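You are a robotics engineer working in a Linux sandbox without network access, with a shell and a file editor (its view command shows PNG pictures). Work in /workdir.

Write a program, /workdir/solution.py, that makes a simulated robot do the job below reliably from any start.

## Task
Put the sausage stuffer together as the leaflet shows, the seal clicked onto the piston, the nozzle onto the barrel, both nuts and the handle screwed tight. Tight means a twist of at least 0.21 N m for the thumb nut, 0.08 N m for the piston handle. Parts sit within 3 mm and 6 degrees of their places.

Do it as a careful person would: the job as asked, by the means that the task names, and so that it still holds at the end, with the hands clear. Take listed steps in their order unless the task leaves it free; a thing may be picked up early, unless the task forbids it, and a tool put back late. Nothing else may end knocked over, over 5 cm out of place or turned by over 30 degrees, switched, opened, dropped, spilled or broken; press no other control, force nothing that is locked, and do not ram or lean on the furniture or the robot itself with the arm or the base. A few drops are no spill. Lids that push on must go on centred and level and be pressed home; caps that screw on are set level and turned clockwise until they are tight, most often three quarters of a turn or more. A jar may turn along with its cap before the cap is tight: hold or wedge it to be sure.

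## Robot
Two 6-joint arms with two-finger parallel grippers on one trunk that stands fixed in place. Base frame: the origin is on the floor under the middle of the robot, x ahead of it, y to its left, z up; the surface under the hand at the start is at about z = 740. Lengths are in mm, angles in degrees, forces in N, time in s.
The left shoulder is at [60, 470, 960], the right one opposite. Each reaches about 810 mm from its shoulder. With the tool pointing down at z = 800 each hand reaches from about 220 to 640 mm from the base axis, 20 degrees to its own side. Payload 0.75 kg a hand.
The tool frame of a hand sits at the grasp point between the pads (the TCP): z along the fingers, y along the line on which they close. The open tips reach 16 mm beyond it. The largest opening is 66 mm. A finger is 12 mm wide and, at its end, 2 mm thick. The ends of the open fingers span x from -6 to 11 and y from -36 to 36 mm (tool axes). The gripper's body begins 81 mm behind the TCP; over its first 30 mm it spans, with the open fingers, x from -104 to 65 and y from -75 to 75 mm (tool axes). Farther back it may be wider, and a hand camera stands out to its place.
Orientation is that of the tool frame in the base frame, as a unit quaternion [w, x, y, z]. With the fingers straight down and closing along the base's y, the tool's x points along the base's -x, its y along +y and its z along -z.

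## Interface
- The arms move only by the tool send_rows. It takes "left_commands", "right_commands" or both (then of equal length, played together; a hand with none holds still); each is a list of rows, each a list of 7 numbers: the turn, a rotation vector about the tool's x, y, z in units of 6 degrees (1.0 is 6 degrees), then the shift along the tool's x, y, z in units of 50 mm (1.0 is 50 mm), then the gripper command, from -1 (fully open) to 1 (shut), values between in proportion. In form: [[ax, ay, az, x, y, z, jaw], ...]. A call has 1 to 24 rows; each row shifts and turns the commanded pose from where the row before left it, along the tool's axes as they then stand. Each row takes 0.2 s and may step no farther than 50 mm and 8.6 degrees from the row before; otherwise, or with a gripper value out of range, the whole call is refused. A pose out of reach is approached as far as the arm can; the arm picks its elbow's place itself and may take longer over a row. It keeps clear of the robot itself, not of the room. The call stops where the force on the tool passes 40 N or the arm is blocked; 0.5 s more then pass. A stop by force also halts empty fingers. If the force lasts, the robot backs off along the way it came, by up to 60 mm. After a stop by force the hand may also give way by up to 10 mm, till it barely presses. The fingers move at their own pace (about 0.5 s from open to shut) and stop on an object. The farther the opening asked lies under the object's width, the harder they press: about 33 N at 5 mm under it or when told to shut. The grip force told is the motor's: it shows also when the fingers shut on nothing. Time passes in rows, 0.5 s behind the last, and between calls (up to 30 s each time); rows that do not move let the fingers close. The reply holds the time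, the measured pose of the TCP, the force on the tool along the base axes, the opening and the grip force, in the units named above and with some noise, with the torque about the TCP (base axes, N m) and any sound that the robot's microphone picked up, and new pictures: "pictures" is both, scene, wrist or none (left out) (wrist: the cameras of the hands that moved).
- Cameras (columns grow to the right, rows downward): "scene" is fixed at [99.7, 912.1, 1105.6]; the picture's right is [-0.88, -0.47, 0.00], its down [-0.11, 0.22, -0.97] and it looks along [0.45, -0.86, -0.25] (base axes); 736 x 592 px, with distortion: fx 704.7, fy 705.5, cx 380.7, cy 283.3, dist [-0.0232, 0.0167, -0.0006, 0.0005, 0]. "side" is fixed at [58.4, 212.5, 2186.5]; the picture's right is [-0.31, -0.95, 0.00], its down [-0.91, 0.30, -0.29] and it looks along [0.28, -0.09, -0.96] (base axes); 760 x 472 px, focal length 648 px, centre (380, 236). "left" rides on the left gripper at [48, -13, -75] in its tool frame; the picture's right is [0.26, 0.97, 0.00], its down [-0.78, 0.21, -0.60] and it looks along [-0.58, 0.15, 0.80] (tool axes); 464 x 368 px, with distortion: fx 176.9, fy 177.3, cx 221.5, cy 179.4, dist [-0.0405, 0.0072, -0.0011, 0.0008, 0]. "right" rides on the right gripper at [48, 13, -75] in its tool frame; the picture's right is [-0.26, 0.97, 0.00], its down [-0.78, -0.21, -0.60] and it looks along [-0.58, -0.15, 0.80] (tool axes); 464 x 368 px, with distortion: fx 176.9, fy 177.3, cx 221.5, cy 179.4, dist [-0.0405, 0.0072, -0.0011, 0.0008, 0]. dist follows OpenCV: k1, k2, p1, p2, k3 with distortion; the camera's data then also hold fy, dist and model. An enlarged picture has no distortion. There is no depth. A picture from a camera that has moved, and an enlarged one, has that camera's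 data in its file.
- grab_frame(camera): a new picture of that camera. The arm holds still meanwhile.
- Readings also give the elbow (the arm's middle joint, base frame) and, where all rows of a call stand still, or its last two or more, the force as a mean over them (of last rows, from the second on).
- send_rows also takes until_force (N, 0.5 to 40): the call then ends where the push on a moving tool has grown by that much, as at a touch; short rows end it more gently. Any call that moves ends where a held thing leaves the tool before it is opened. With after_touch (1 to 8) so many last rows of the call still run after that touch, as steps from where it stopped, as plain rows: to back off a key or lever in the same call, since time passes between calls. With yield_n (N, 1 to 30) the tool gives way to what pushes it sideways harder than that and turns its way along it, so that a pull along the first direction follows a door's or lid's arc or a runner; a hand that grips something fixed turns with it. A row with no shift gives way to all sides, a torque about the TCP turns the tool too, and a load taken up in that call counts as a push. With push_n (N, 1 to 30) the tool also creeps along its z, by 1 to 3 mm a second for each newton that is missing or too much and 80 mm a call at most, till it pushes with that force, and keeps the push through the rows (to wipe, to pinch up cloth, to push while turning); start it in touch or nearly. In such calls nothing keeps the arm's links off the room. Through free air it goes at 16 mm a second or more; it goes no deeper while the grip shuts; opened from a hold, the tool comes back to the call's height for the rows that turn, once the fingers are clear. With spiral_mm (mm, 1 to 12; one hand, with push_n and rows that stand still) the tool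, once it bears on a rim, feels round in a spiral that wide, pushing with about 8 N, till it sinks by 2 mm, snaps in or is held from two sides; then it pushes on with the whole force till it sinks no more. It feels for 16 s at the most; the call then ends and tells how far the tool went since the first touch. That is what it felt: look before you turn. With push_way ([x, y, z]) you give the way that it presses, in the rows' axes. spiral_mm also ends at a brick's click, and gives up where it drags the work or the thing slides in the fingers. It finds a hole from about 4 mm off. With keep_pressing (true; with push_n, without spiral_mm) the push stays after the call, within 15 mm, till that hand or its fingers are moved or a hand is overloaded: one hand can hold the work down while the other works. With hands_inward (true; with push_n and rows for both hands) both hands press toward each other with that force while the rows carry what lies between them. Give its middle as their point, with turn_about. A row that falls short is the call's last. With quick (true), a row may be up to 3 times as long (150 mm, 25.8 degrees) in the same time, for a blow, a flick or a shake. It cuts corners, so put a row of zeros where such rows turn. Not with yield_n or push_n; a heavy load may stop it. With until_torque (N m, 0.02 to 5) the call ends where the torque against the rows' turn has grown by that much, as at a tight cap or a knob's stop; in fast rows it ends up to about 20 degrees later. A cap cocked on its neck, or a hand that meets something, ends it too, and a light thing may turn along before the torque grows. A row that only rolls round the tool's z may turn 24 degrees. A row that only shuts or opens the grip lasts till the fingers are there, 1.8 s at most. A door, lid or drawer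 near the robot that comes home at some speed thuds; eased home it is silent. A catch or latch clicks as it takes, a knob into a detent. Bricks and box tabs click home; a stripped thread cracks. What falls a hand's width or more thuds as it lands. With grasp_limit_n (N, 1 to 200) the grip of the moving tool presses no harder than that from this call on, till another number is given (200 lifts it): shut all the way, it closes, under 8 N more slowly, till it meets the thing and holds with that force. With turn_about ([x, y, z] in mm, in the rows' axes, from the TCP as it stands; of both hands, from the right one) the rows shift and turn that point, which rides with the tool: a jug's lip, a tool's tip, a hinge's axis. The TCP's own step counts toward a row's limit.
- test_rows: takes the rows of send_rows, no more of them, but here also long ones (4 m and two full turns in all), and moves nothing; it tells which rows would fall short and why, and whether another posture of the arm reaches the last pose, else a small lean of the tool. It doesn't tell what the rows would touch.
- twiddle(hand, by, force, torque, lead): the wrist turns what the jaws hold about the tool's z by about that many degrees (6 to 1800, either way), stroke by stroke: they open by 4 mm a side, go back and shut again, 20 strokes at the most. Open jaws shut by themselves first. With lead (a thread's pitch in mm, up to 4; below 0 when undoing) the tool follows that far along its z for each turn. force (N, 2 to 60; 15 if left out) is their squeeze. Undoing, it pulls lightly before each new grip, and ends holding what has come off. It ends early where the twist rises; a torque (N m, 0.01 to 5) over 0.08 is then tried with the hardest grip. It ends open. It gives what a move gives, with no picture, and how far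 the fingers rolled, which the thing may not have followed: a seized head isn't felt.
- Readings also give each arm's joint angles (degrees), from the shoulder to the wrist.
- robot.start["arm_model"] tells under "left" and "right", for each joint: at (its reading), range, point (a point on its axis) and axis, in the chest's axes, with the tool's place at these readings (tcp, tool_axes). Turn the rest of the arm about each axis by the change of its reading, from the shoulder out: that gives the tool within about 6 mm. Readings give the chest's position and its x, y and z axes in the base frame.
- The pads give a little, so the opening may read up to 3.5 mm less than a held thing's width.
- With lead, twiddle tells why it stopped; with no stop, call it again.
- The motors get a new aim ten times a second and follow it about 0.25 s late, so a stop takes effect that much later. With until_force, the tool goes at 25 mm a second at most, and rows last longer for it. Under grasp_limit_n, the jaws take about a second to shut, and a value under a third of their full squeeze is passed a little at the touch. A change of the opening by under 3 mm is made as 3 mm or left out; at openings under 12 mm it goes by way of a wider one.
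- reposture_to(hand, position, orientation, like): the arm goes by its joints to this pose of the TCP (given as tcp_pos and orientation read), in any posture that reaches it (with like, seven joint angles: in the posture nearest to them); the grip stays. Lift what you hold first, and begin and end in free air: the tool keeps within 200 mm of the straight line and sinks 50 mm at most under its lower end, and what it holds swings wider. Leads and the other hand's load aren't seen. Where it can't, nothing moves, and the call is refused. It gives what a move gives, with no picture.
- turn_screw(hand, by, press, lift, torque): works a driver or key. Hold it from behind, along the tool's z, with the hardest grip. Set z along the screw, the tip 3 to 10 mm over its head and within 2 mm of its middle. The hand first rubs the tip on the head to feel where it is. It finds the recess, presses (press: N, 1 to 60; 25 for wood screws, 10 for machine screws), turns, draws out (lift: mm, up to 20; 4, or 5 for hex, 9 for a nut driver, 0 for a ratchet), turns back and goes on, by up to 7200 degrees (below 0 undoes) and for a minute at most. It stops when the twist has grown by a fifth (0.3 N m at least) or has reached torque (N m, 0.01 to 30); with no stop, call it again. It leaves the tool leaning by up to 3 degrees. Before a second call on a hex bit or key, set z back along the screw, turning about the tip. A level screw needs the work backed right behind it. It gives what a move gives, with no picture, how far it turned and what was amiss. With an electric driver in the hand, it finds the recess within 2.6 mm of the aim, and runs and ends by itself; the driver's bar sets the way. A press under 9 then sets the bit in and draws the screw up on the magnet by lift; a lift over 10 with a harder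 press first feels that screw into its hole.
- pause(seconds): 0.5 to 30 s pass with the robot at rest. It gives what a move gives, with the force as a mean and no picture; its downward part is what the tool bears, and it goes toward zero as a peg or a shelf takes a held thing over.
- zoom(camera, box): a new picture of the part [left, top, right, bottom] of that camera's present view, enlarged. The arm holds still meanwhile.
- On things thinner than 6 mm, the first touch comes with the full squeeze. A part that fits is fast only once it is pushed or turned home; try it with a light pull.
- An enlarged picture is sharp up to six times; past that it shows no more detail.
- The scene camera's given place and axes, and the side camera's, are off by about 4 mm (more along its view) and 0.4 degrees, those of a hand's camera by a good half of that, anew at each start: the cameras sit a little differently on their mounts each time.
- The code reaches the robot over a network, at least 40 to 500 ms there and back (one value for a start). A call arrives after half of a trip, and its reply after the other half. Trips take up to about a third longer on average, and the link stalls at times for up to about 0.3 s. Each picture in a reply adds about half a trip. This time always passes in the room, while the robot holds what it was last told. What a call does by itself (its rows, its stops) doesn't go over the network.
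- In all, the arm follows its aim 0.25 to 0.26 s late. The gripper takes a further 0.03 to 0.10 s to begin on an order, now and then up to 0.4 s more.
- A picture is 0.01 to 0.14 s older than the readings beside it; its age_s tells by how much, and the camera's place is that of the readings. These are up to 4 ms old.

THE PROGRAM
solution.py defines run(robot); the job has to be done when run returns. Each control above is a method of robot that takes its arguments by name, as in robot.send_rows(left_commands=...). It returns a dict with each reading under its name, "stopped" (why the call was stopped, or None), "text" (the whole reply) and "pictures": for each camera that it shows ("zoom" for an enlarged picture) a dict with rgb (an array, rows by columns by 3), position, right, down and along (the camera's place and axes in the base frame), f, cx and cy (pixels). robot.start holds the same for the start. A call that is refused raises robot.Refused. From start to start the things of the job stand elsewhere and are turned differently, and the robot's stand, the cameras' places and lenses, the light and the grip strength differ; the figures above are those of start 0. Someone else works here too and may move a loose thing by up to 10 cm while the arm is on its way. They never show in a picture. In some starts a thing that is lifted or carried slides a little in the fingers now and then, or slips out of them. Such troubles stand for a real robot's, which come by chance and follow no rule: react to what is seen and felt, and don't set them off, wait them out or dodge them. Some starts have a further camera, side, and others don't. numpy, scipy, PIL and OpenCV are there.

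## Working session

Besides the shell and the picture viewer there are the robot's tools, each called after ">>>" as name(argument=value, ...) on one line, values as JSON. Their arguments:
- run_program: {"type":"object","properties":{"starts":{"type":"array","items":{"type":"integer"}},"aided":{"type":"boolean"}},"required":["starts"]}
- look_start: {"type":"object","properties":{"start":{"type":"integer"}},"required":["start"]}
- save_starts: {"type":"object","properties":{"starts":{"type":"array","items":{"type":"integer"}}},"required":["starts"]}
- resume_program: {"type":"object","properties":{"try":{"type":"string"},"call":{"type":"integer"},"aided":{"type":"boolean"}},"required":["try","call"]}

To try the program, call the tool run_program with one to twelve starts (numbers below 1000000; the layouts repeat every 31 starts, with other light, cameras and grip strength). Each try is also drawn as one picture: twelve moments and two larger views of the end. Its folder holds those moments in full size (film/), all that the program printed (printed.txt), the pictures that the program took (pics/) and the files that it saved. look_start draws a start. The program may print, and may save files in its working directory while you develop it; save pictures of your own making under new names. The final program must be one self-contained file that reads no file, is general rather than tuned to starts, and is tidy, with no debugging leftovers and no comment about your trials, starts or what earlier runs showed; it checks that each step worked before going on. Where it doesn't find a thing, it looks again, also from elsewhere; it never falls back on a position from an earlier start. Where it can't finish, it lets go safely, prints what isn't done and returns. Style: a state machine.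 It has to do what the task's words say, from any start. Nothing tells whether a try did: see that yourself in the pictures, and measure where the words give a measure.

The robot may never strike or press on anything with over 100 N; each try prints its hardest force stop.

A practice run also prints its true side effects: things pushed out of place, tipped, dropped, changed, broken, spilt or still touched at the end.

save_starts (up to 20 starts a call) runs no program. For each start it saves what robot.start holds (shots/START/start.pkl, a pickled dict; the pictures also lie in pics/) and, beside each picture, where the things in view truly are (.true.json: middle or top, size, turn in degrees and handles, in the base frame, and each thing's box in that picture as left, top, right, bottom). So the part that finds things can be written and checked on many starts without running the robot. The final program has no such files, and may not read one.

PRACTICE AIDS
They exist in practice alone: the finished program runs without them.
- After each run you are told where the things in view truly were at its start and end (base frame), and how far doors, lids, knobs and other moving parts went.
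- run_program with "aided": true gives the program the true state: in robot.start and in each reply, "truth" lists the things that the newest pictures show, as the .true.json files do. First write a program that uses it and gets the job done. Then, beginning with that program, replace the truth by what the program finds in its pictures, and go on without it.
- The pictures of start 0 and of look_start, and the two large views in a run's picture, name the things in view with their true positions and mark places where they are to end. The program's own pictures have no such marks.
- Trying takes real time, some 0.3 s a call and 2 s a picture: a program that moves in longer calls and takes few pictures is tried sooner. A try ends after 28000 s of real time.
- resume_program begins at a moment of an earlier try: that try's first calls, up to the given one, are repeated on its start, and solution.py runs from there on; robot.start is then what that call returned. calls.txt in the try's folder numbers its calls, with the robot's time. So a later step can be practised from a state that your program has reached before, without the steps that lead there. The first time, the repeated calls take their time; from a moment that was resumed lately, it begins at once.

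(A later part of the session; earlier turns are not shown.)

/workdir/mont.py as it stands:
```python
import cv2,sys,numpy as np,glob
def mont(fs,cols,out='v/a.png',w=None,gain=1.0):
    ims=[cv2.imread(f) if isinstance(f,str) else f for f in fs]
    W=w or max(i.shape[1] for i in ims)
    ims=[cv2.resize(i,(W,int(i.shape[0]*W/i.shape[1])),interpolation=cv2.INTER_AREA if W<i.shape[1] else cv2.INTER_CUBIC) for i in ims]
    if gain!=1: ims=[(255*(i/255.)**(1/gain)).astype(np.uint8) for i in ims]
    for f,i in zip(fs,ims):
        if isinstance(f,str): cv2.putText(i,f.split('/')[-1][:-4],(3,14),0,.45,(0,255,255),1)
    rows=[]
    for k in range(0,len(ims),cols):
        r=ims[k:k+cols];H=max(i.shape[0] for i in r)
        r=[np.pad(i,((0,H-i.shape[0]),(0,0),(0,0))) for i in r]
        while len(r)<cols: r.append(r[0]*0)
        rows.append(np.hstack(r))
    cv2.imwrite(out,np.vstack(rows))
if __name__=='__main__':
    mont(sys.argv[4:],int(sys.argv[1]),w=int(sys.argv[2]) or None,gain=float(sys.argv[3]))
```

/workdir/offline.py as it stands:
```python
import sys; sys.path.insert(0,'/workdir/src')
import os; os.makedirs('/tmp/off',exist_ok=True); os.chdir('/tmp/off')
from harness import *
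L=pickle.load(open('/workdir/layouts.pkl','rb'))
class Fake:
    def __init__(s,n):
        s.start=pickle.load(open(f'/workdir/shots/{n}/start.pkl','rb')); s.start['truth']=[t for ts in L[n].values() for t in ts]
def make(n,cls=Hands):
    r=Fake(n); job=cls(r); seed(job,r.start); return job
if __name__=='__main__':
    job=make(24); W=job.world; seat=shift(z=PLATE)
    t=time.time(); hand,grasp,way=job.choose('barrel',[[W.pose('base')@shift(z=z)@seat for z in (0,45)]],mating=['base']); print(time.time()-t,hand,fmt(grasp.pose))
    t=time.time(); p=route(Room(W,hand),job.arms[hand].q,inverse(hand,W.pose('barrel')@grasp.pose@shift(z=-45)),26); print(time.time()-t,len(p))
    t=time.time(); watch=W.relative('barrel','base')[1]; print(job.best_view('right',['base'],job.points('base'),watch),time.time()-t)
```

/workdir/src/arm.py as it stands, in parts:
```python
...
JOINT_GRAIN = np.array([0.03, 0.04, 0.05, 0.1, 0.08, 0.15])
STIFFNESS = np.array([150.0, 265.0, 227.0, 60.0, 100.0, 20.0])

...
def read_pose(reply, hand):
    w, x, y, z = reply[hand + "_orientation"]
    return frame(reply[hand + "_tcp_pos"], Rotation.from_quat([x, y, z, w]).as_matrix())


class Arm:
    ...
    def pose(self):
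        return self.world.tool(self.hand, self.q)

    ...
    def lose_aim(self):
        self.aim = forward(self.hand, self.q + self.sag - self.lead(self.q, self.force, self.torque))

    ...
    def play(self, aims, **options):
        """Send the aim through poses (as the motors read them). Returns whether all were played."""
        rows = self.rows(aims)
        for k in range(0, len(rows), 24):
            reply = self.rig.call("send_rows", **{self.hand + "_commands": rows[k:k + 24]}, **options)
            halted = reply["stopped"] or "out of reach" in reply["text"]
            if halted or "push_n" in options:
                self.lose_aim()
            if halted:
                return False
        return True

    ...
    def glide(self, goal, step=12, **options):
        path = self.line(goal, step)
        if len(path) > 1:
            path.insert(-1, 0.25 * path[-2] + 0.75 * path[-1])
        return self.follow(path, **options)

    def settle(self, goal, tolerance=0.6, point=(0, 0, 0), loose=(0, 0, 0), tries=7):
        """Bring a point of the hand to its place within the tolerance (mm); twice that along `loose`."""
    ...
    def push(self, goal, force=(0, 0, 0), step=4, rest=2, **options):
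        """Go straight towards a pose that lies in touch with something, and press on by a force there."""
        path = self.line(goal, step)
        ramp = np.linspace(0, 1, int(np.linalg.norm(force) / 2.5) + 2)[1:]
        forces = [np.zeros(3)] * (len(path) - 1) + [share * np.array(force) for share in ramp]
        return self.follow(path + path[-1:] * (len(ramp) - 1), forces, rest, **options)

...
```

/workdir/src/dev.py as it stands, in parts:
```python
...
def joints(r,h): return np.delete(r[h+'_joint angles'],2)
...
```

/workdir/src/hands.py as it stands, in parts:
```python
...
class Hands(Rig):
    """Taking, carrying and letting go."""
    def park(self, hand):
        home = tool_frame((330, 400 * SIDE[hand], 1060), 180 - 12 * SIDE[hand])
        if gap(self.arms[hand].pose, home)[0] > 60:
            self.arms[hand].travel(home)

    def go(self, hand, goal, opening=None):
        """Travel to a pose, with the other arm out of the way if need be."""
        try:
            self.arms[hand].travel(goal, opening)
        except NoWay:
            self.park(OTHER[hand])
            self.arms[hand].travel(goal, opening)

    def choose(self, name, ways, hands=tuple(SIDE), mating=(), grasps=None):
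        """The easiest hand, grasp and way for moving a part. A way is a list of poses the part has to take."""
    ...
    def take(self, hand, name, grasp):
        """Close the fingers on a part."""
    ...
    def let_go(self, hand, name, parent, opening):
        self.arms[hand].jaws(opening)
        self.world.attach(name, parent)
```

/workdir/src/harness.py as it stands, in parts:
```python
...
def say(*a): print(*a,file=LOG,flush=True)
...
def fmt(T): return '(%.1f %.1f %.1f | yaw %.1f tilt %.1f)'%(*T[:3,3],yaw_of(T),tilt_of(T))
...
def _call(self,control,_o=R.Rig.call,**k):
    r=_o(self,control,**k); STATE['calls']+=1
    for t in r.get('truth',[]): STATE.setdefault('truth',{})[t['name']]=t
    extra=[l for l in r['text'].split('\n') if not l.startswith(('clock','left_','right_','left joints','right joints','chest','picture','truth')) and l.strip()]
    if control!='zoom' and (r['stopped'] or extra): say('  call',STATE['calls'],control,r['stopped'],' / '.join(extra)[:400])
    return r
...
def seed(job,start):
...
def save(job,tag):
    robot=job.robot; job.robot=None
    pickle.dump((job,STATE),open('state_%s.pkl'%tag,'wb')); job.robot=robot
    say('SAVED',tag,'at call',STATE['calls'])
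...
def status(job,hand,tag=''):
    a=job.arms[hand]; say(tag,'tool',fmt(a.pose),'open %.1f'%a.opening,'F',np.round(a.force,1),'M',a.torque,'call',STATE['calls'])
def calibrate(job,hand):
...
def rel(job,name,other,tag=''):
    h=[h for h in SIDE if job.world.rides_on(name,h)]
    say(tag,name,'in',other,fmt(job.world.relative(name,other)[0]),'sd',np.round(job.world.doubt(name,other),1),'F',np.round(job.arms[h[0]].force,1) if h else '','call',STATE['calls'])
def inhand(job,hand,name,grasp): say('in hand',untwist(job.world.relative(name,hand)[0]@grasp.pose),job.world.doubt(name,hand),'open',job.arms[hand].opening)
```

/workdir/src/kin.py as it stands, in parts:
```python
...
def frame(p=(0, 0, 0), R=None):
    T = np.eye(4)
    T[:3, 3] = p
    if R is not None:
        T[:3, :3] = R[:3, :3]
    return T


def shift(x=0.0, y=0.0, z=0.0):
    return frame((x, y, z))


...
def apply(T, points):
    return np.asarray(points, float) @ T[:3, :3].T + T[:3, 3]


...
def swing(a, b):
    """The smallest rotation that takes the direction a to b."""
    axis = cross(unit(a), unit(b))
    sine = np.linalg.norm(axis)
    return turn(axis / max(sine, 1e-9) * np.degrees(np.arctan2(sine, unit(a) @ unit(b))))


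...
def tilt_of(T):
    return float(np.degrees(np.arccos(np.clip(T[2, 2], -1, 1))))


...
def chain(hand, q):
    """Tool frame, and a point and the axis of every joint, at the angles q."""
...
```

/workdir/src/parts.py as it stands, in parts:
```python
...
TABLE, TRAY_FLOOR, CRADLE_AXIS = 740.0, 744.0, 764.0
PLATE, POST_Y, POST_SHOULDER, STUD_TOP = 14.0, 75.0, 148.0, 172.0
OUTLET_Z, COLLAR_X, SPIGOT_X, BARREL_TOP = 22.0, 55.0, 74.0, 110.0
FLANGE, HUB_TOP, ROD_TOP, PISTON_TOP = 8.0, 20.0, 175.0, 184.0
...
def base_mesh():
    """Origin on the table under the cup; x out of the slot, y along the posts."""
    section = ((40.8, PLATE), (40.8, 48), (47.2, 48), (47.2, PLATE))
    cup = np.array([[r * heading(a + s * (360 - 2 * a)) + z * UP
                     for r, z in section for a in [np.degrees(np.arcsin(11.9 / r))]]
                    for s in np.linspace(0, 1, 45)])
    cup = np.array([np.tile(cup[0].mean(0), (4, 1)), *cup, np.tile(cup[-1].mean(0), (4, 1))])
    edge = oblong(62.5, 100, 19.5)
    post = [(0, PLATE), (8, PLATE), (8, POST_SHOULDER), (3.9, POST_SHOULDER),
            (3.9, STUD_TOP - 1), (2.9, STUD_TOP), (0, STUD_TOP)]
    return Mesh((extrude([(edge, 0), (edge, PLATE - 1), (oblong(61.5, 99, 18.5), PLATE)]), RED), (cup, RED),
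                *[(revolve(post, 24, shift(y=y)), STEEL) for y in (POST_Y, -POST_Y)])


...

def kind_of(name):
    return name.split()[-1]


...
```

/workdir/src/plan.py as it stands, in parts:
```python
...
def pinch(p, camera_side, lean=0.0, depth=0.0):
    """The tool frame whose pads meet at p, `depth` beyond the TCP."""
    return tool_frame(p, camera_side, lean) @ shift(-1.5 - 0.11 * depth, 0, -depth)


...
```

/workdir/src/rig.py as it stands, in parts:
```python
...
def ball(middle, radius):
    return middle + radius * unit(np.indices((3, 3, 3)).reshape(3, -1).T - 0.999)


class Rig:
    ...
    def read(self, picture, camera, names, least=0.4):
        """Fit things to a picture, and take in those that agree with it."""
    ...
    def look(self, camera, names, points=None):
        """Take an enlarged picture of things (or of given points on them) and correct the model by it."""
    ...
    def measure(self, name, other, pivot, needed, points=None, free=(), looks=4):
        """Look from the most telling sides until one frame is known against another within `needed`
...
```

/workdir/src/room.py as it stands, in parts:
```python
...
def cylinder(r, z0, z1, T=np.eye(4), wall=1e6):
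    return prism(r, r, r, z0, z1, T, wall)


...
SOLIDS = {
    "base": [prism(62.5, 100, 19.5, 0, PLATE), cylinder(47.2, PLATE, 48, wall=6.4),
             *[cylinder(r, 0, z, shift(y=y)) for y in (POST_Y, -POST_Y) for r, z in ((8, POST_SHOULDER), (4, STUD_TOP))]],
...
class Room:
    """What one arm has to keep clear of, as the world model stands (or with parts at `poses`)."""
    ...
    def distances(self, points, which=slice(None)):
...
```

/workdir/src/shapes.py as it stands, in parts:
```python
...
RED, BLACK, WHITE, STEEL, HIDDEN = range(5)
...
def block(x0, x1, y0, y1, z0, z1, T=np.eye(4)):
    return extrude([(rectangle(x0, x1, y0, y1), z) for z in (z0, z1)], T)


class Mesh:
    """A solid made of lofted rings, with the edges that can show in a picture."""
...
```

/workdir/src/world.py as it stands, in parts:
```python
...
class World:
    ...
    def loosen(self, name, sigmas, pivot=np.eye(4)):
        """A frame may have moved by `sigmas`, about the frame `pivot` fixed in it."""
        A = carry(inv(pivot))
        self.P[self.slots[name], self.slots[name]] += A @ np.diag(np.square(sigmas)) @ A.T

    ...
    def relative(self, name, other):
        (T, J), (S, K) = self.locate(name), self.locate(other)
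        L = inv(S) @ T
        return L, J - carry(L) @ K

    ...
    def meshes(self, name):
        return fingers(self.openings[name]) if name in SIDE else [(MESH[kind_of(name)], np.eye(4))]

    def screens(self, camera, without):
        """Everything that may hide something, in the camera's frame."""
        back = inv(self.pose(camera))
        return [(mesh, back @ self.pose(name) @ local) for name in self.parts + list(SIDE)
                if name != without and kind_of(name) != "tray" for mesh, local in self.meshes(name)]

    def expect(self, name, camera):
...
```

```bash
cd /workdir; cat $(ls -d runs/* | tail -1)/log.txt
```

```text
push 14 0 nozzle in barrel (72.4 -5.1 14.3 | yaw -0.1 tilt 0.9) sd [0.4 0.3 0.3 1.6 0.2 0.2] F [ 2.  -4.8 -1. ] call 80
   along -1.3233578627424423 lag [-0.56 -0.97 -0.7  -0.68  0.49 -0.17] tau [ 0.12  0.32  1.17  0.02  1.   -0.03]
push 0 0 nozzle in barrel (57.8 -5.5 13.1 | yaw -0.2 tilt 0.9) sd [0.4 0.4 0.4 1.6 0.2 0.2] F [ 1.4 -3.6 -1.2] call 81
   along -1.1743233937526487 lag [-0.52 -0.9  -1.1  -0.7   0.81  0.01] tau [-0.04  0.1   0.87 -0.08  0.85 -0.05]
push 0 10 nozzle in barrel (40.3 -0.6 17.4 | yaw 0.8 tilt 0.6) sd [0.4 0.4 0.4 1.6 0.2 0.2] F [-0.4 -5.8 -1.3] call 82
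   along -3.8205074029122432 lag [-1.11 -0.49 -1.52 -1.4   1.25  0.47] tau [-1.5   0.14  1.1  -0.52  1.02 -0.03]
push 0 20 nozzle in barrel (40.8 -2.9 16.0 | yaw 0.6 tilt 1.5) sd [0.4 0.4 0.4 1.6 0.2 0.2] F [-6.6 -4.   3. ] call 83
   along -7.674048930029104 lag [-2.99  0.89 -1.38 -2.21  1.13  0.16] tau [-4.34  1.81  1.08 -1.36  0.15  0.02]
push 0 25 nozzle in barrel (39.9 -2.4 18.7 | yaw 0.3 tilt 1.8) sd [0.4 0.4 0.4 1.6 0.2 0.2] F [-7.6 -8.3 -2.3] call 84
   along -11.090665922339303 lag [-4.06 -0.34 -1.3  -2.74  1.08  0.13] tau [-5.83 -0.56  0.61 -1.94  0.87  0.02]
push 0 30 nozzle in barrel (40.4 -3.2 15.3 | yaw -0.2 tilt 2.1) sd [0.4 0.4 0.4 1.6 0.2 0.2] F [-11.5  -8.4  -0.2] call 85
   along -14.202826390178497 lag [-5.24  0.84 -1.16 -3.48  1.22  0.29] tau [-7.81  0.41  0.81 -2.53  0.62 -0.01]
push 0 35 nozzle in barrel (38.6 -0.9 20.6 | yaw 0.2 tilt 2.1) sd [0.4 0.4 0.4 1.6 0.2 0.2] F [-13.  -10.9  -2.3] call 86
   along -16.918129302016098 lag [-6.18  0.01 -1.27 -3.96  1.62  0.21] tau [-9.13 -0.47  0.73 -3.05  1.   -0.06]
push 0 40 nozzle in barrel (40.2 -2.2 15.1 | yaw -0.7 tilt 2.8) sd [0.5 0.4 0.4 1.6 0.2 0.2] F [-15.1 -15.6   3.5] call 87
   along -21.483776584488467 lag [-7.63  0.77 -0.86 -4.31  1.62  0.27] tau [-11.35   3.33   3.25  -3.54   1.52  -0.  ]
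  call 88 send_rows stopped in row 24 (left hand): the arm was blocked (hand on something outside); the commanded pose is now the measured one stops so far: 1 / stopped in row 24 (left hand): the arm was blocked (hand on something outside); the commanded pose is now the measured one
push 0 45 nozzle in barrel (36.6 -1.9 21.6 | yaw -0.3 tilt 3.1) sd [0.5 0.4 0.4 1.6 0.2 0.2] F [-1.6  3.6 -0.2] call 88
   along 0.9482946610919584 lag [ 0.01 -0.17 -0.3  -0.01 -0.45 -0.  ] tau [ 0.04 -0.8  -1.2  -0.01 -0.78 -0.  ]
clock: 165.7
left_tcp_pos: [296.8, -38.6, 784.7]
left_orientation: [0.024, -0.319, 0.947, 0.023]
left_contact_force: [-1.6, 3.6, -0.2]
left_ft_torque: [0.0, -0.01, 0.0]
left_opening: 0.0
left_gripper_force: 25.0
left_joint angles: [66.1, 56.6, 0.0, 51.1, -3.0, 74.7, 104.2]
left_elbow: [174.8, 211.1, 1076.0]
right_tcp_pos: [388.6, -143.7, 775.5]
right_orientation: [-0.025, 0.934, -0.238, -0.266]
right_contact_force: [-1.3, -1.0, -1.0]
right_ft_torque: [0.0, -0.07, -0.03]
right_opening: 65.9
right_gripper_force: 0.1
right_joint angles: [34.5, 49.0, 0.0, 74.4, 25.3, 77.3, -127.2]
right_elbow: [279.0, -320.0, 1111.9]
left joints allow a turn about the tool's z of: [280.0, -70.0]
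chest position: [0.2, 0.1, 960.0]
chest axes: [[1.0, 0.0, 0.0], [0.0, 1.0, 0.0], [0.0, 0.0, 1.0]]
stops so far: 1
stopped in row 24 (left hand): the arm was blocked (hand on something outside); the commanded pose is now the measured one
  call 89 send_rows None stops so far: 1
  call 90 send_rows None stops so far: 1
  call 91 send_rows None stops so far: 1
  pic 28 left f=170: base 0.57 n160 s0.8 [-3.8 -0.2 -0.1 -0.   0.  -0.5]; barrel 0.78 n184 s0.6 [-0.  -0.1 -0.1  0.  -0.1 -0.1]; nozzle REJECT -0.07 n62 s0.5 [-1.8 -0.3  0.   0.  -0.  -0.2]
  pic 29 scene f=2438: base 0.74 n850 s1.8 [-0.5 -0.7 -0.6 -0.  -0.1  0.4]; barrel REJECT 0.37 n368 s1.6 [1.5 0.6 0.8 0.  0.1 0.1]; nozzle REJECT 0.05 n148 s1.6 [ 3.9  0.6 -1.  -0.   0.7  0.5]
 nozzle in barrel (36.8 -2.8 20.9 | yaw -0.3 tilt 3.1) sd [5.  1.1 1.1 1.9 1.  1. ] F  call 93
 barrel in base (-0.1 1.2 14.8 | yaw -0.7 tilt 0.3) sd [0.2 0.3 0.2 0.2 0.1 0.2] F  call 93
 base in None (365.5 14.2 740.3 | yaw -141.6 tilt 0.1) sd [1.6 1.5 0.3 0.2 0.1 0.2] F  call 93
  pic 30 scene f=4534: nozzle REJECT 0.06 n271 s2.3 [ 3.9  1.3 -1.4 -0.   0.9  0.7]
SAVED nozzle at call 94
{'name': 'stuffer base', 'centre': [364.0, 12.0, 826.0], 'size': [200.0, 125.0, 172.0], 'yaw': -52.0, 'tilt': 0, 'foot_top_z': [740.0, 912.0]}
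{'name': 'stuffer barrel', 'centre': [351.0, 2.0, 814.0], 'size': [81.0, 110.0, 114.0], 'yaw': -53.0, 'tilt': 90, 'foot_top_z': [759.0, 869.0]}
{'name': 'sausage nozzle', 'centre': [323.0, 287.0, 764.0], 'size': [30.0, 30.0, 100.0], 'yaw': -92.0, 'tilt': 90, 'foot_top_z': [748.0, 780.0]}
```

```bash
cd /workdir; head -3 runs/019_start24/calls.txt; tail -2 runs/019_start24/calls.txt; sed -n 55,66p runs/020_start24/calls.txt;  sed -n 55,66p runs/019_start24/calls.txt; ls runs/020_start24/film; python -c "
from mont import *
mont(['runs/016_start24/ov/011.jpg','runs/019_start24/ov/029.jpg','runs/016_start24/ov/004.jpg','runs/019_start24/ov/026.jpg'],2,w=900)"
```

```text
1 3.6 s send_rows
2 6.5 s send_rows
3 6.7 s zoom
90 150.5 s zoom
91 150.8 s zoom
55 89.8 s send_rows
56 89.9 s zoom
57 91.5 s send_rows
58 92.6 s send_rows
59 92.8 s zoom
60 95.0 s send_rows
61 96.0 s send_rows
62 96.9 s send_rows
63 98.5 s send_rows
64 98.6 s zoom
65 104.4 s send_rows
66 109.8 s send_rows
55 89.8 s send_rows
56 89.9 s zoom
57 91.5 s send_rows
58 92.6 s send_rows
59 92.8 s zoom
60 95.0 s send_rows
61 96.0 s send_rows
62 96.9 s send_rows
63 98.8 s send_rows
64 98.9 s zoom
65 104.7 s send_rows
66 110.1 s send_rows
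00_84s.png
01_90s.png
02_95s.png
03_104s.png
04_115s.png
05_124s.png
06_141s.png
07_149s.png
08_160s.png
09_170s.png
10_171s.png
11_171s.png
```

View /workdir/v/a.png

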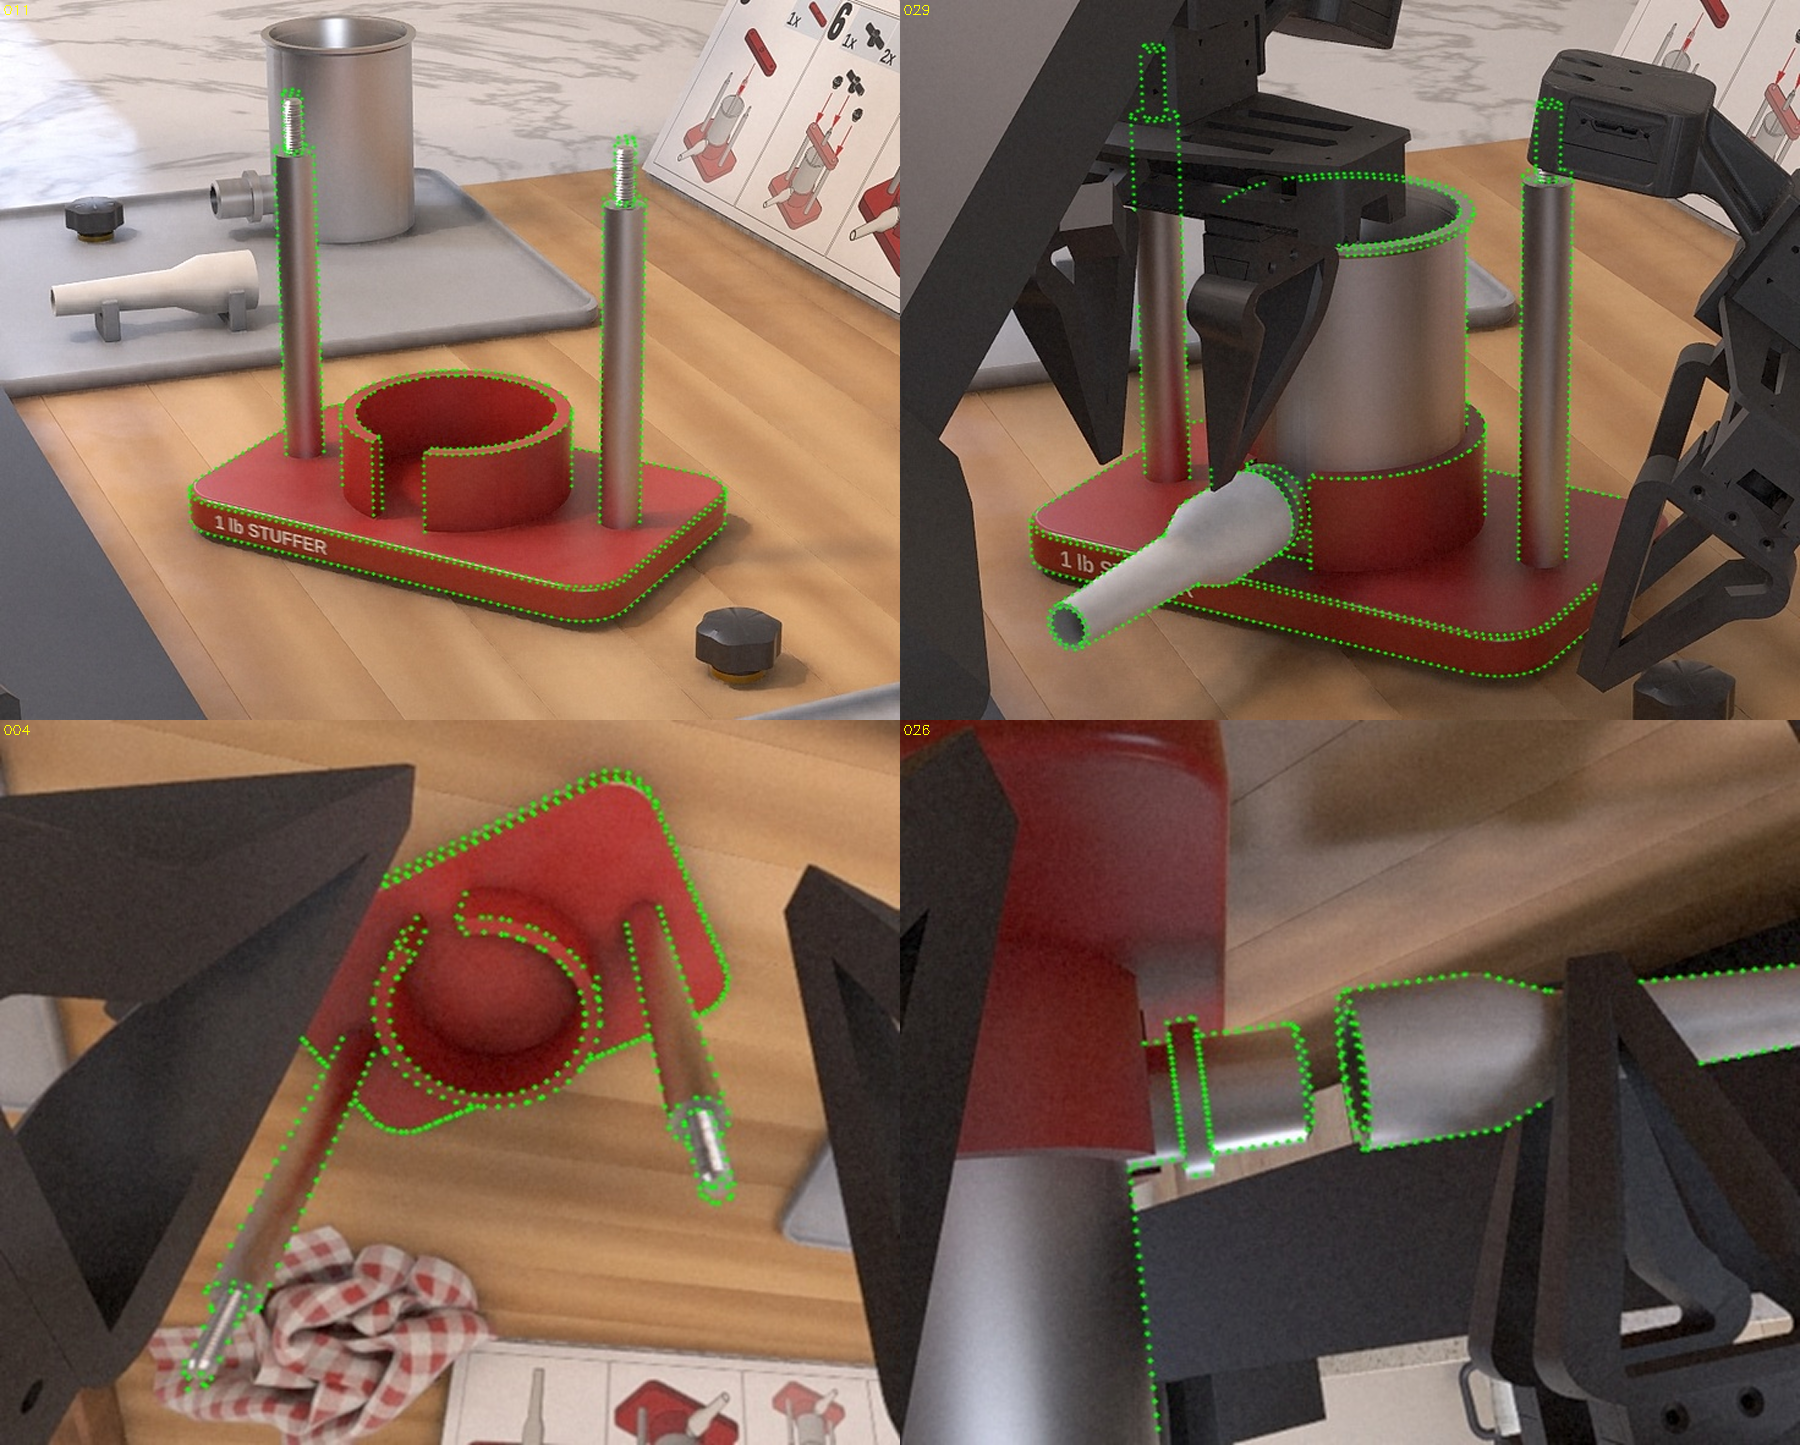

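```bash
cd /workdir; python - <<'EOF'
s=open('src/parts.py').read()
s=s.replace('PLATE, POST_Y, POST_SHOULDER, STUD_TOP = 14.0, 75.0, 148.0, 172.0','FEET, PLATE, CUP_FLOOR, CUP_TOP = 4.0, 18.0, 19.0, 52.0\nPOST_Y, POST_SHOULDER, STUD_TOP = 75.0, 152.0, 172.0')
s=s.replace('(40.8, 48), (47.2, 48)','(40.8, CUP_TOP), (47.2, CUP_TOP)').replace('[(edge, 0), (edge, PLATE - 1)','[(edge, FEET), (edge, PLATE - 1)')
s=s.replace('''def kind_of(name):''','''def gripper_mesh(hand):
    y = -12.6 * (1 if hand == "left" else -1)
    blocks = [block(-23, 23, -76, 76, -101, -76), block(-38, 25, -22, 22, -200, -101), block(25, 65, y - 12, y + 12, -100, -80),
              block(-23.5, 23.5, -24, 24, -14, 14, shift(-88, 0, -121) @ ry(27)), block(-72, -38, -22, 22, -140, -112)]
    return Mesh(*[(rings, HIDDEN) for rings in blocks])


GRIPPER_MESH = {hand: gripper_mesh(hand) for hand in SIDE}
LINK_MESH = Mesh((block(-28, 28, -28, 28, -30, 330), HIDDEN))


def kind_of(name):''')
open('src/parts.py','w').write(s)
s=open('src/room.py').read()
s=s.replace('cylinder(47.2, PLATE, 48, wall=6.4)','cylinder(47.2, PLATE, CUP_TOP, wall=6.4)')
open('src/room.py','w').write(s)
s=open('src/world.py').read()
s=s.replace('''        return [(mesh, back @ self.pose(name) @ local) for name in self.parts + list(SIDE)
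                if name != without and kind_of(name) != "tray" for mesh, local in self.meshes(name)]
''','''        found = [(mesh, back @ self.pose(name) @ local) for name in self.parts + list(SIDE)
                 if name != without and kind_of(name) != "tray" for mesh, local in self.meshes(name)]
        for hand in SIDE:
            if not camera.startswith(hand):
                points = chain(hand, self.joints[hand])[1]
                found.append((GRIPPER_MESH[hand], back @ self.pose(hand)))
                found += [(LINK_MESH, back @ frame(a, swing(UP, b - a))) for a, b in zip(points[1:3], points[2:4])]
        return found
''')
open('src/world.py','w').write(s)
s=open('src/arm.py').read()
s=s.replace('[150.0, 265.0, 227.0, 60.0, 100.0, 20.0]','[88.0, 220.0, 120.0, 56.0, 60.0, 20.0]')
open('src/arm.py','w').write(s)
s=open('src/harness.py').read()
s=s.replace("'chest',","'chest','stops so far',")
s+='''
def bring(job,hand,name,target,seat,out,entry,needed,radius=55,focus=None):
    W=job.world; a=job.arms[hand]; out=np.array(out,float)
    def tool(x): return W.pose(target)@frame(x*out)@seat@inv(W.relative(name,hand)[0])
    job.go(hand,tool(entry+16))
    for x in (entry+10,entry+5):
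        a.glide(tool(x))
        job.measure(name,target,np.eye(4),needed,ball(apply(W.pose(target),seat[:3,3]+out*entry if focus is None else focus),radius),free=[OTHER[hand]])
        rel(job,name,target)
    d=-W.pose(target)[:3,:3]@out
    a.settle(tool(entry+3),.6,W.relative(name,hand)[0][:3,3],d); rel(job,name,target,'settled')
    return tool,d
def fetch(job,name,target,seats,out,entry,mating,hands=tuple(SIDE)):
    W=job.world; B=W.pose(target); out=np.array(out,float)
    hand,grasp,way=job.choose(name,[[B@frame(x*out)@s for x in (0,entry+16)] for s in seats],hands,mating=mating)
    say('TAKE',name,hand,'lean %.0f'%(180-tilt_of(grasp.pose)),fmt(grasp.pose)); a=job.arms[hand]
    job.park(OTHER[hand])
    job.take(hand,name,grasp); status(job,hand,'taken')
    a.glide(shift(z=40)@a.pose); status(job,hand,'lifted')
    job.look(hand,[name]); inhand(job,hand,name,grasp)
    return hand,a,grasp,inv(B)@way[0]
'''
open('src/harness.py','w').write(s)
EOF
cat > solution.py <<'EOF'
import sys; sys.path.insert(0,'/workdir/src')
from harness import *
def run(robot):
    job=Hands(robot); W=job.world; seed(job,robot.start)
    job.park('right'); calibrate(job,'left'); job.park('left'); calibrate(job,'right'); job.park('right')
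    job.look('scene',['base'])
    save(job,'cal')
    hand,a,grasp,seat=fetch(job,'barrel','base',[shift(z=CUP_FLOOR)],UP,33,['base'])
    tool,d=bring(job,hand,'barrel','base',seat,UP,33,(.3,.3,.6,.4,.4,.5),75)
    for z,f in ((26,0),(0,0),(0,5)):
        a.push(tool(z),f*d); rel(job,'barrel','base','push')
    a.push(a.pose)
    job.let_go(hand,'barrel','base',26); a.glide(a.pose@shift(z=-45))
    W.loosen('barrel',(1,1,2,1,1,1)); job.look(hand,['base','barrel']); job.look('scene',['base','barrel']); rel(job,'barrel','base')
    save(job,'barrel')
    hand,a,grasp,seat=fetch(job,'nozzle','barrel',[shift(COLLAR_X,0,OUTLET_Z)@rx(r) for r in range(-75,76,15)],(1,0,0),19,['base','barrel'])
    tool,d=bring(job,hand,'nozzle','barrel',seat,(1,0,0),19,(.6,.3,.3,9,.6,.6))
    save(job,'hover')
    for x,f in ((14,0),(0,0),(0,5),(0,10),(0,14),(0,18),(0,22),(0,26)):
        a.push(tool(x),f*d,rest=3); rel(job,'nozzle','barrel','push %d %d'%(x,f)); say('   along',a.force@d,a.opening)
        if 'click' in job.reply['text']: break
    a.push(a.pose)
    job.let_go(hand,'nozzle','barrel',40); a.glide(a.pose@shift(z=-45))
    W.loosen('nozzle',(5,1,1,1,1,1)); W.loosen('base',(5,5,.1,.1,.1,2)); job.look(hand,['base','barrel','nozzle']); job.look('scene',['base','barrel','nozzle']); rel(job,'nozzle','barrel'); rel(job,'barrel','base'); rel(job,'base',None)
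    job.look(hand,['nozzle'],ball(W.pose('nozzle')[:3,3],30))
    save(job,'nozzle')
    hand,a,grasp,seat=fetch(job,'seal','piston',[shift(z=FLANGE)@rz(r) for r in range(0,360,20)],UP,180,['piston'])
    save(job,'sealheld')
EOF
```

```text
(no output)
```

>>> run_program(starts=[55], aided=true)

```text
start 55: the program crashed; ended at 180 s after 102 calls; force stops 0; side effects: none; picture: runs/021_start55/film.png
truly, at the start (base frame, mm): stuffer base middle [362.0, 10.0, 826.0], turned -52.0 degrees; stuffer barrel middle [433.0, 417.0, 799.0], turned -92.0 degrees; stuffer piston middle [427.0, -395.0, 836.0], turned -88.0 degrees; guide bridge middle [325.0, -338.0, 751.0], turned -88.0 degrees; sausage nozzle middle [307.0, 287.0, 764.0], turned -92.0 degrees; piston seal middle [423.0, -275.0, 750.0], turned -88.0 degrees; thumb nut middle [315.0, 447.0, 754.0], turned 81.0 degrees; thumb nut middle [410.0, -148.0, 750.0], turned 138.0 degrees; piston handle middle [227.0, -392.0, 759.0], turned -105.0 degrees; parts tray middle [340.0, -338.0, 745.0], turned -88.0 degrees; parts tray middle [368.0, 359.0, 752.0], turned -92.0 degrees; oregano shaker middle [595.0, -251.0, 786.0], turned -90.0 degrees; fennel shaker middle [595.0, -327.0, 786.0], turned -90.0 degrees; checked napkin middle [661.0, -49.0, 764.0], its own corners [[566.0, -63.0, 741.0], [617.0, 34.0, 740.0], [700.0, 21.0, 741.0], [688.0, -180.0, 743.0]], 24% lying open
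truly, at the end (base frame, mm): stuffer base middle [362.0, 10.0, 826.0], turned -52.0 degrees; stuffer barrel middle [349.0, 0.0, 814.0], turned -52.0 degrees; stuffer piston middle [427.0, -395.0, 836.0], turned -88.0 degrees; guide bridge middle [325.0, -338.0, 751.0], turned -88.0 degrees; sausage nozzle middle [222.0, -81.0, 753.0], turned -55.0 degrees; piston seal middle [423.0, -275.0, 750.0], turned -88.0 degrees; thumb nut middle [315.0, 447.0, 754.0], turned 81.0 degrees; thumb nut middle [410.0, -148.0, 750.0], turned 138.0 degrees; piston handle middle [227.0, -392.0, 759.0], turned -105.0 degrees; parts tray middle [340.0, -338.0, 745.0], turned -88.0 degrees; oregano shaker middle [595.0, -251.0, 786.0], turned -90.0 degrees; checked napkin middle [661.0, -49.0, 764.0], its own corners [[566.0, -63.0, 741.0], [617.0, 34.0, 740.0], [700.0, 21.0, 741.0], [688.0, -180.0, 743.0]], 24% lying open; fennel shaker middle [595.0, -327.0, 786.0], turned -90.0 degrees; parts tray middle [595.0, -365.0, 745.0], turned -90.0 degrees; parmesan shaker middle [595.0, -403.0, 786.0], turned -90.0 degrees; chili shaker middle [595.0, -479.0, 786.0], turned -90.0 degrees
Traceback (most recent call last):
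  File "solution.py", line 27, in run
    hand,a,grasp,seat=fetch(job,'seal','piston',[shift(z=FLANGE)@rz(r) for r in range(0,360,20)],UP,180,['piston'])
                      ~~~~~^^^^^^^^^^^^^^^^^^^^^^^^^^^^^^^^^^^^^^^^^^^^^^^^^^^^^^^^^^^^^^^^^^^^^^^^^^^^^^^^^^^^^^^^
  File "/workdir/src/harness.py", line 86, in fetch
    hand,grasp,way=job.choose(name,[[B@frame(x*out)@s for x in (0,entry+16)] for s in seats],hands,mating=mating)
    ^^^^^^^^^^^^^^
TypeError: cannot unpack non-iterable NoneType object
```

```bash
cd /workdir; cat $(ls -d runs/* | tail -1)/log.txt | cut -c1-200
```

```text
  pic 1 left f=242: base 0.83 n414 s0.4 [ 2.9 -4.  -1.7 -0.8 -0.4 -0.1]
  pic 2 left f=194: left 0.74 n203 s1.4 [ 1.6 -1.5 -2.3  0.  -0.3  0. ]
  pic 3 left f=282: base 0.79 n472 s1.8 [ 2.1 -3.2  0.7 -0.1 -0.2 -0.2]
  pic 4 left f=317: base 0.82 n610 s1.6 [ 0.7  0.2  0.7  0.3 -0.3  0. ]
  pic 5 left f=202: left 0.82 n206 s0.9 [-0.  -0.   0.1  0.  -0.1  0. ]
skip 10
left errors [-0.    0.01  0.26  0.12 -1.05  0.32] doubt [0.63 0.43 0.74 0.16 0.16 0.17]
  pic 6 right f=298: base 0.80 n510 s2.5 [ -1.1  19.9 -11.5   6.6   0.8   4.6]
  pic 7 right f=197: right 0.73 n206 s1.8 [ 4.   1.8 -3.5  0.1 -0.1 -0.1]
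  pic 8 right f=280: base 0.75 n477 s2.7 [-2.9  3.2  3.8  0.1  0.4 -0.8]
  pic 9 right f=275: base 0.78 n540 s1.8 [-1.1 -1.2 -0.5  0.3  0.1 -0.3]
  pic 10 right f=196: right 0.81 n206 s0.8 [ 0.1 -0.  -0.   0.  -0.1 -0.1]
skip 10
right errors [-1.78 -0.33  0.15  6.53 -1.15  0.53] doubt [0.68 0.43 0.8  0.17 0.17 0.18]
  pic 11 scene f=1948: base 0.87 n955 s1.6 [-6.2 -5.1  7.7 -0.4  0.1  0.2]
SAVED cal at call 22
TAKE barrel left lean 0 (-35.0 -18.5 100.0 | yaw -60.0 tilt 180.0)
  pic 12 left f=309: barrel 0.98 n381 s1.7 [-1.6 -6.1  1.7 -0.5  0.   0.2]
  pic 13 left f=319: barrel 0.96 n425 s0.7 [ 0.  -0.1  0.   0.  -0.1  0. ]
taken tool (485.7 435.7 843.8 | yaw 117.8 tilt 179.8) open 3.2 F [ 0.9 -0.4  0.2] M [ 0.01 -0.05  0.  ] call 32
lifted tool (483.4 436.6 878.5 | yaw 117.8 tilt 179.4) open 3.2 F [ 0.9  0.3 -3.8] M [ 0.09 -0.15 -0.02] call 33
  pic 14 left f=239: barrel 1.00 n379 s1.5 [-1.4 -1.2 -0.2 -0.1  0.4 -1.6]
in hand [-0.43  1.02 -0.24 -0.51  0.14  1.23] [0.32 0.36 0.53 0.18 0.18 0.27] open 3.2
  pic 15 left f=337: base 0.63 n228 s0.9 [-0.1  0.2  0.6 -0.  -0.  -0.1]; barrel 0.90 n408 s0.8 [-0.  -0.1 -0.  -0.  -0.1  0.1]
  pic 16 scene f=3396: base 0.77 n1316 s1.8 [ 0.1  0.2 -0.1 -0.   0.2  0. ]; barrel 0.83 n463 s4.0 [ 5.4  4.   2.   0.2  0.4 -0.2]
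 barrel in base (-4.9 -1.2 57.9 | yaw 0.6 tilt 0.5) sd [0.2 0.2 0.3 0.1 0.1 0.1] F [ 2.6 -3.8 -2.7] call 38
  pic 17 left f=344: base 0.65 n215 s1.7 [-0.   0.2 -0.7 -0.1 -0.1 -0.1]; barrel 0.89 n409 s1.2 [-0.2 -0.1  0.2 -0.  -0.   0.1]
 barrel in base (-1.9 -1.3 56.1 | yaw 0.2 tilt 0.1) sd [0.2 0.2 0.3 0.1 0.1 0.1] F [ 3.1 -3.8 -3.3] call 40
settled barrel in base (0.5 -1.5 53.2 | yaw -0.0 tilt 0.5) sd [0.3 0.3 0.3 0.1 0.1 0.1] F [-0.6  1.5 -4.2] call 47
push barrel in base (-0.0 1.1 48.5 | yaw -0.1 tilt 0.3) sd [0.3 0.4 0.4 0.1 0.1 0.1] F [-0.2 -0.1 -1.8] call 48
push barrel in base (0.2 1.1 21.9 | yaw -0.1 tilt 0.3) sd [0.4 0.5 0.4 0.1 0.1 0.1] F [-0.3 -0.3 -1.7] call 49
push barrel in base (0.2 0.2 18.8 | yaw 0.1 tilt 0.1) sd [0.4 0.5 0.5 0.1 0.1 0.1] F [ 1.2 -1.2  4.8] call 50
  pic 18 left f=254: base 0.81 n191 s1.3 [ 0.  -0.1 -0.7 -0.1 -0.1 -0.1]; barrel 0.99 n290 s0.8 [-0.4 -0.8  0.2 -0.2 -0.   0.1]
  pic 19 scene f=2290: base 0.84 n989 s0.6 [-0.8 -0.7 -0.6 -0.  -0.   0. ]; barrel 0.98 n529 s2.6 [ 4.2  3.2  2.3  0.1  0.2 -0.3]
 barrel in base (-0.3 -0.3 18.7 | yaw 0.0 tilt 0.1) sd [0.2 0.2 0.2 0.1 0.1 0.2] F  call 55
SAVED barrel at call 55
TAKE nozzle left lean 0 (45.0 0.0 5.0 | yaw 0.0 tilt 180.0)
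  pic 20 left f=317: nozzle 1.19 n143 s1.0 [-0.6 -1.   1.1  0.  -0.2 -0.2]
  pic 21 left f=323: nozzle 1.20 n167 s1.3 [ 0.1  0.2 -0.1 -0.1 -0.2  0.1]
taken tool (312.7 287.2 770.2 | yaw 178.3 tilt 179.6) open 17.0 F [-0.2  0.4  0.2] M [-0.01 -0.05 -0.05] call 68
lifted tool (312.6 287.2 809.6 | yaw 178.6 tilt 179.6) open 17.0 F [ 0.  -1.1 -2.5] M [ 0.02  0.   -0.03] call 69
  pic 22 left f=256: nozzle 1.00 n111 s0.7 [-0.4 -0.1  0.1 -0.3 -0.7 -0.1]
in hand [-0.47  0.09  0.36 -0.24  0.56  0.43] [0.32 0.25 0.42 2.72 0.47 0.21] open 17.0
  pic 23 left f=306: barrel 0.67 n130 s0.8 [ 0.5 -0.8 -0.2 -0.1 -0.  -0. ]; nozzle 0.90 n37 s1.2 [-0.  -0.  -0.4  0.2 -0.1  0. ]
  pic 24 right f=586: barrel 0.52 n177 s1.9 [ 1.1 -0.6  1.4 -0.2 -0.2  0. ]; nozzle 0.44 n146 s1.1 [-0.6 -0.7 -0.3 -0.  -0.2 -0. ]
 nozzle in barrel (83.6 -0.4 21.1 | yaw 0.4 tilt 0.2) sd [0.3 0.3 0.3 2.5 0.3 0.2] F [ 1.6 -3.7 -0.9] call 79
  pic 25 scene f=3840: barrel 0.76 n173 s1.6 [ 2.4  2.   1.7 -0.   0.  -0.1]; nozzle 0.46 n215 s2.6 [-0.2 -0.6  0.   0.9 -0.6 -0.1]
 nozzle in barrel (78.3 -2.3 20.7 | yaw 0.4 tilt 0.9) sd [0.3 0.2 0.2 2.3 0.2 0.2] F [ 1.5 -4.9 -1.1] call 81
settled nozzle in barrel (76.7 0.4 23.8 | yaw -0.1 tilt 0.1) sd [0.4 0.4 0.4 2.3 0.2 0.2] F [-1.8  4.5  0.9] call 88
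SAVED hover at call 88
push 14 0 nozzle in barrel (74.1 0.3 21.4 | yaw -0.6 tilt 0.3) sd [0.4 0.4 0.4 2.3 0.2 0.2] F [ 0.8 -5.7 -0.9] call 89
   along -2.909489179557079 16.0
push 0 0 nozzle in barrel (67.7 -0.7 23.3 | yaw -1.4 tilt 0.8) sd [0.4 0.4 0.4 2.3 0.2 0.2] F [-0.8 -5.7 -1.4] call 90
   along -4.177056392421849 16.0
push 0 5 nozzle in barrel (61.4 -0.5 22.9 | yaw -0.3 tilt 0.2) sd [0.5 0.4 0.4 2.3 0.2 0.2] F [-5.8 -1.6  0.6] call 91
   along -5.541358456588578 16.0
push 0 10 nozzle in barrel (60.1 -0.9 21.2 | yaw -0.9 tilt 0.1) sd [0.5 0.4 0.4 2.3 0.2 0.2] F [ -5.6 -10.7  -1.4] call 92
   along -11.057626855692588 16.0
push 0 14 nozzle in barrel (59.5 -0.9 20.9 | yaw -0.7 tilt 0.2) sd [0.5 0.4 0.4 2.3 0.2 0.2] F [-11.   -6.5  -1. ] call 93
   along -12.643824508781535 16.0
  call 94 send_rows None heard: snap
push 0 18 nozzle in barrel (55.1 -1.3 21.0 | yaw -0.3 tilt 0.4) sd [0.5 0.4 0.4 2.3 0.2 0.2] F [-10.6 -17.1  -3.2] call 94
   along -18.978376312638776 16.0
  call 95 send_rows stopped in row 12 (left hand): the arm was blocked; the commanded pose is now the measured one stopped in row 12 (left hand): the arm was blocked; the commanded pose is now the mea
push 0 22 nozzle in barrel (55.3 -1.0 21.6 | yaw -0.5 tilt 0.2) sd [0.5 0.4 0.5 2.3 0.2 0.2] F [-15.3 -12.2  -0.1] call 95
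   along -19.56385525766197 16.0
  call 96 send_rows None heard: pop
push 0 26 nozzle in barrel (74.8 -3.3 18.9 | yaw -1.3 tilt 0.8) sd [0.5 0.5 0.5 2.3 0.2 0.2] F [-7.5 -8.4  1. ] call 96
   along -11.094454242882085 15.7
  call 97 send_rows None left hand out of reach, approached as far as the arm can: row 3 (row 3: the arm would meet the robot's body; short by 13.0 mm and 1.0 degrees)
  pic 26 left f=167: base 0.61 n156 s0.4 [-1.5 -0.9 -0.2 -0.  -0.   0.1]; barrel 0.66 n177 s0.6 [ 0.2  0.2 -0.  -0.  -0.   0.1]; nozzle 0.51 n93 s2.6 [-7.7  2.4 -0.2 -0.   0.3  1.6]
  pic 27 scene f=2221: base 0.83 n599 s2.6 [ 0.4 -0.6 -0.7 -0.1 -0.1 -0.7]; barrel 0.89 n422 s1.8 [ 3.1  2.5  2.3 -0.   0.1 -0. ]; nozzle REJECT -0.00 n98 s0.2 [ 0.1 -0.1  0.  -0.  -0.   0. ]
 nozzle in barrel (117.4 -9.4 22.0 | yaw -3.0 tilt 2.7) sd [0.6 0.7 0.8 2.5 0.8 0.5] F  call 101
 barrel in base (-0.2 -0.1 18.7 | yaw -0.1 tilt 0.1) sd [0.2 0.2 0.2 0.1 0.1 0.1] F  call 101
 base in None (362.7 11.2 739.9 | yaw -141.5 tilt 0.1) sd [1.7 1.7 0.3 0.2 0.2 0.2] F  call 101
  pic 28 left f=731: nozzle REJECT 0.08 n139 s0.5 [-0.   0.2  0.2 -0.1 -0.  -0.1]
SAVED nozzle at call 102
```

```bash
cd /workdir; python - <<'EOF'
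s=open('src/arm.py').read()
s=s.replace('''            if halted or "push_n" in options:
                self.lose_aim()
''','''            if "pose is now the measured one" in reply["text"]:
                self.aim = read_pose(reply, self.hand)
            elif halted or "push_n" in options:
                self.lose_aim()
''')
open('src/arm.py','w').write(s)
EOF
cat > o2.py <<'EOF'
from offline import *
job=make(24); W=job.world; hand='right'; room=Room(W,hand,other_arm=False)
P=W.pose('piston')
def parts(T,opening,gripped,load=()):
    f=FINGER_POINTS+[0,opening/2,0]; out=[]
    for pts in (BODY_POINTS[hand],np.r_[f,f*[1,-1,1]]):
        D=room.distances(apply(T,pts)).min(1); D[np.isin(room.names,gripped)]=99; k=D.argmin(); out.append('%s %.1f'%(room.names[k],D[k]))
    return out
for side in (90,-90):
  for lean in (0,10,20,30,35,40,45,50,55,-20,-30,-40,-50,-60):
    G=pinch((32.9,0,7),side,lean,12); T=P@shift(z=FLANGE)@rz(90)@G
    print(side,lean,parts(T,12,['seal']),parts(W.pose('seal')@rz(90)@G,24,['seal']))
EOF
python o2.py
```

```text
90 0 ['piston 3.2', 'piston -5.0'] ['piston 1.5', 'right tray 3.0']
90 10 ['piston -0.9', 'piston -6.2'] ['piston 20.8', 'right tray 2.1']
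90 20 ['piston -0.9', 'piston -6.9'] ['clutter 25.1', 'right tray 1.3']
90 30 ['piston 1.1', 'piston -5.2'] ['clutter 23.0', 'right tray 0.7']
90 35 ['piston 1.1', 'piston -5.3'] ['clutter 21.7', 'right tray 0.5']
90 40 ['piston 1.2', 'piston -5.8'] ['clutter 20.3', 'right tray 0.3']
90 45 ['piston 1.6', 'piston -6.0'] ['clutter 18.8', 'right tray 0.2']
90 50 ['piston 10.9', 'piston -6.0'] ['clutter 17.2', 'right tray 0.2']
90 55 ['clutter 13.6', 'piston -6.1'] ['table 10.5', 'right tray 0.1']
90 -20 ['piston 3.9', 'piston -6.1'] ['piston 1.3', 'right tray 1.7']
90 -30 ['clutter 16.2', 'piston -5.3'] ['piston 1.3', 'right tray 1.3']
90 -40 ['clutter 12.6', 'piston -5.6'] ['piston 3.3', 'right tray 1.0']
90 -50 ['clutter 8.7', 'piston -5.8'] ['right tray -1.0', 'right tray 1.0']
90 -60 ['table -17.4', 'piston -6.0'] ['table -25.4', 'right tray 1.1']
-90 0 ['piston 3.2', 'piston -5.0'] ['clutter 25.9', 'right tray 3.0']
-90 10 ['piston -0.9', 'piston -6.2'] ['clutter 24.1', 'right tray 2.1']
-90 20 ['piston -0.9', 'piston -6.9'] ['piston 17.0', 'right tray 1.3']
-90 30 ['piston 1.1', 'piston -5.2'] ['piston 5.5', 'right tray 0.7']
-90 35 ['piston 1.1', 'piston -5.3'] ['piston 2.0', 'right tray 0.5']
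-90 40 ['piston 1.2', 'piston -5.8'] ['piston 0.7', 'right tray 0.3']
-90 45 ['piston 1.6', 'piston -6.0'] ['piston 1.1', 'right tray 0.2']
-90 50 ['clutter 9.9', 'piston -6.0'] ['piston -4.1', 'right tray 0.2']
-90 55 ['clutter 8.0', 'piston -6.1'] ['piston -8.9', 'right tray 0.1']
-90 -20 ['piston 0.5', 'piston -6.1'] ['clutter 24.8', 'right tray 1.7']
-90 -30 ['piston 0.6', 'piston -5.3'] ['clutter 22.4', 'right tray 1.3']
-90 -40 ['piston 4.4', 'piston -5.6'] ['right nut 16.5', 'right tray 1.0']
-90 -50 ['right tray 4.9', 'piston -5.8'] ['table 0.9', 'right tray 1.0']
-90 -60 ['table -17.4', 'piston -6.0'] ['table -25.4', 'right tray 1.1']
```

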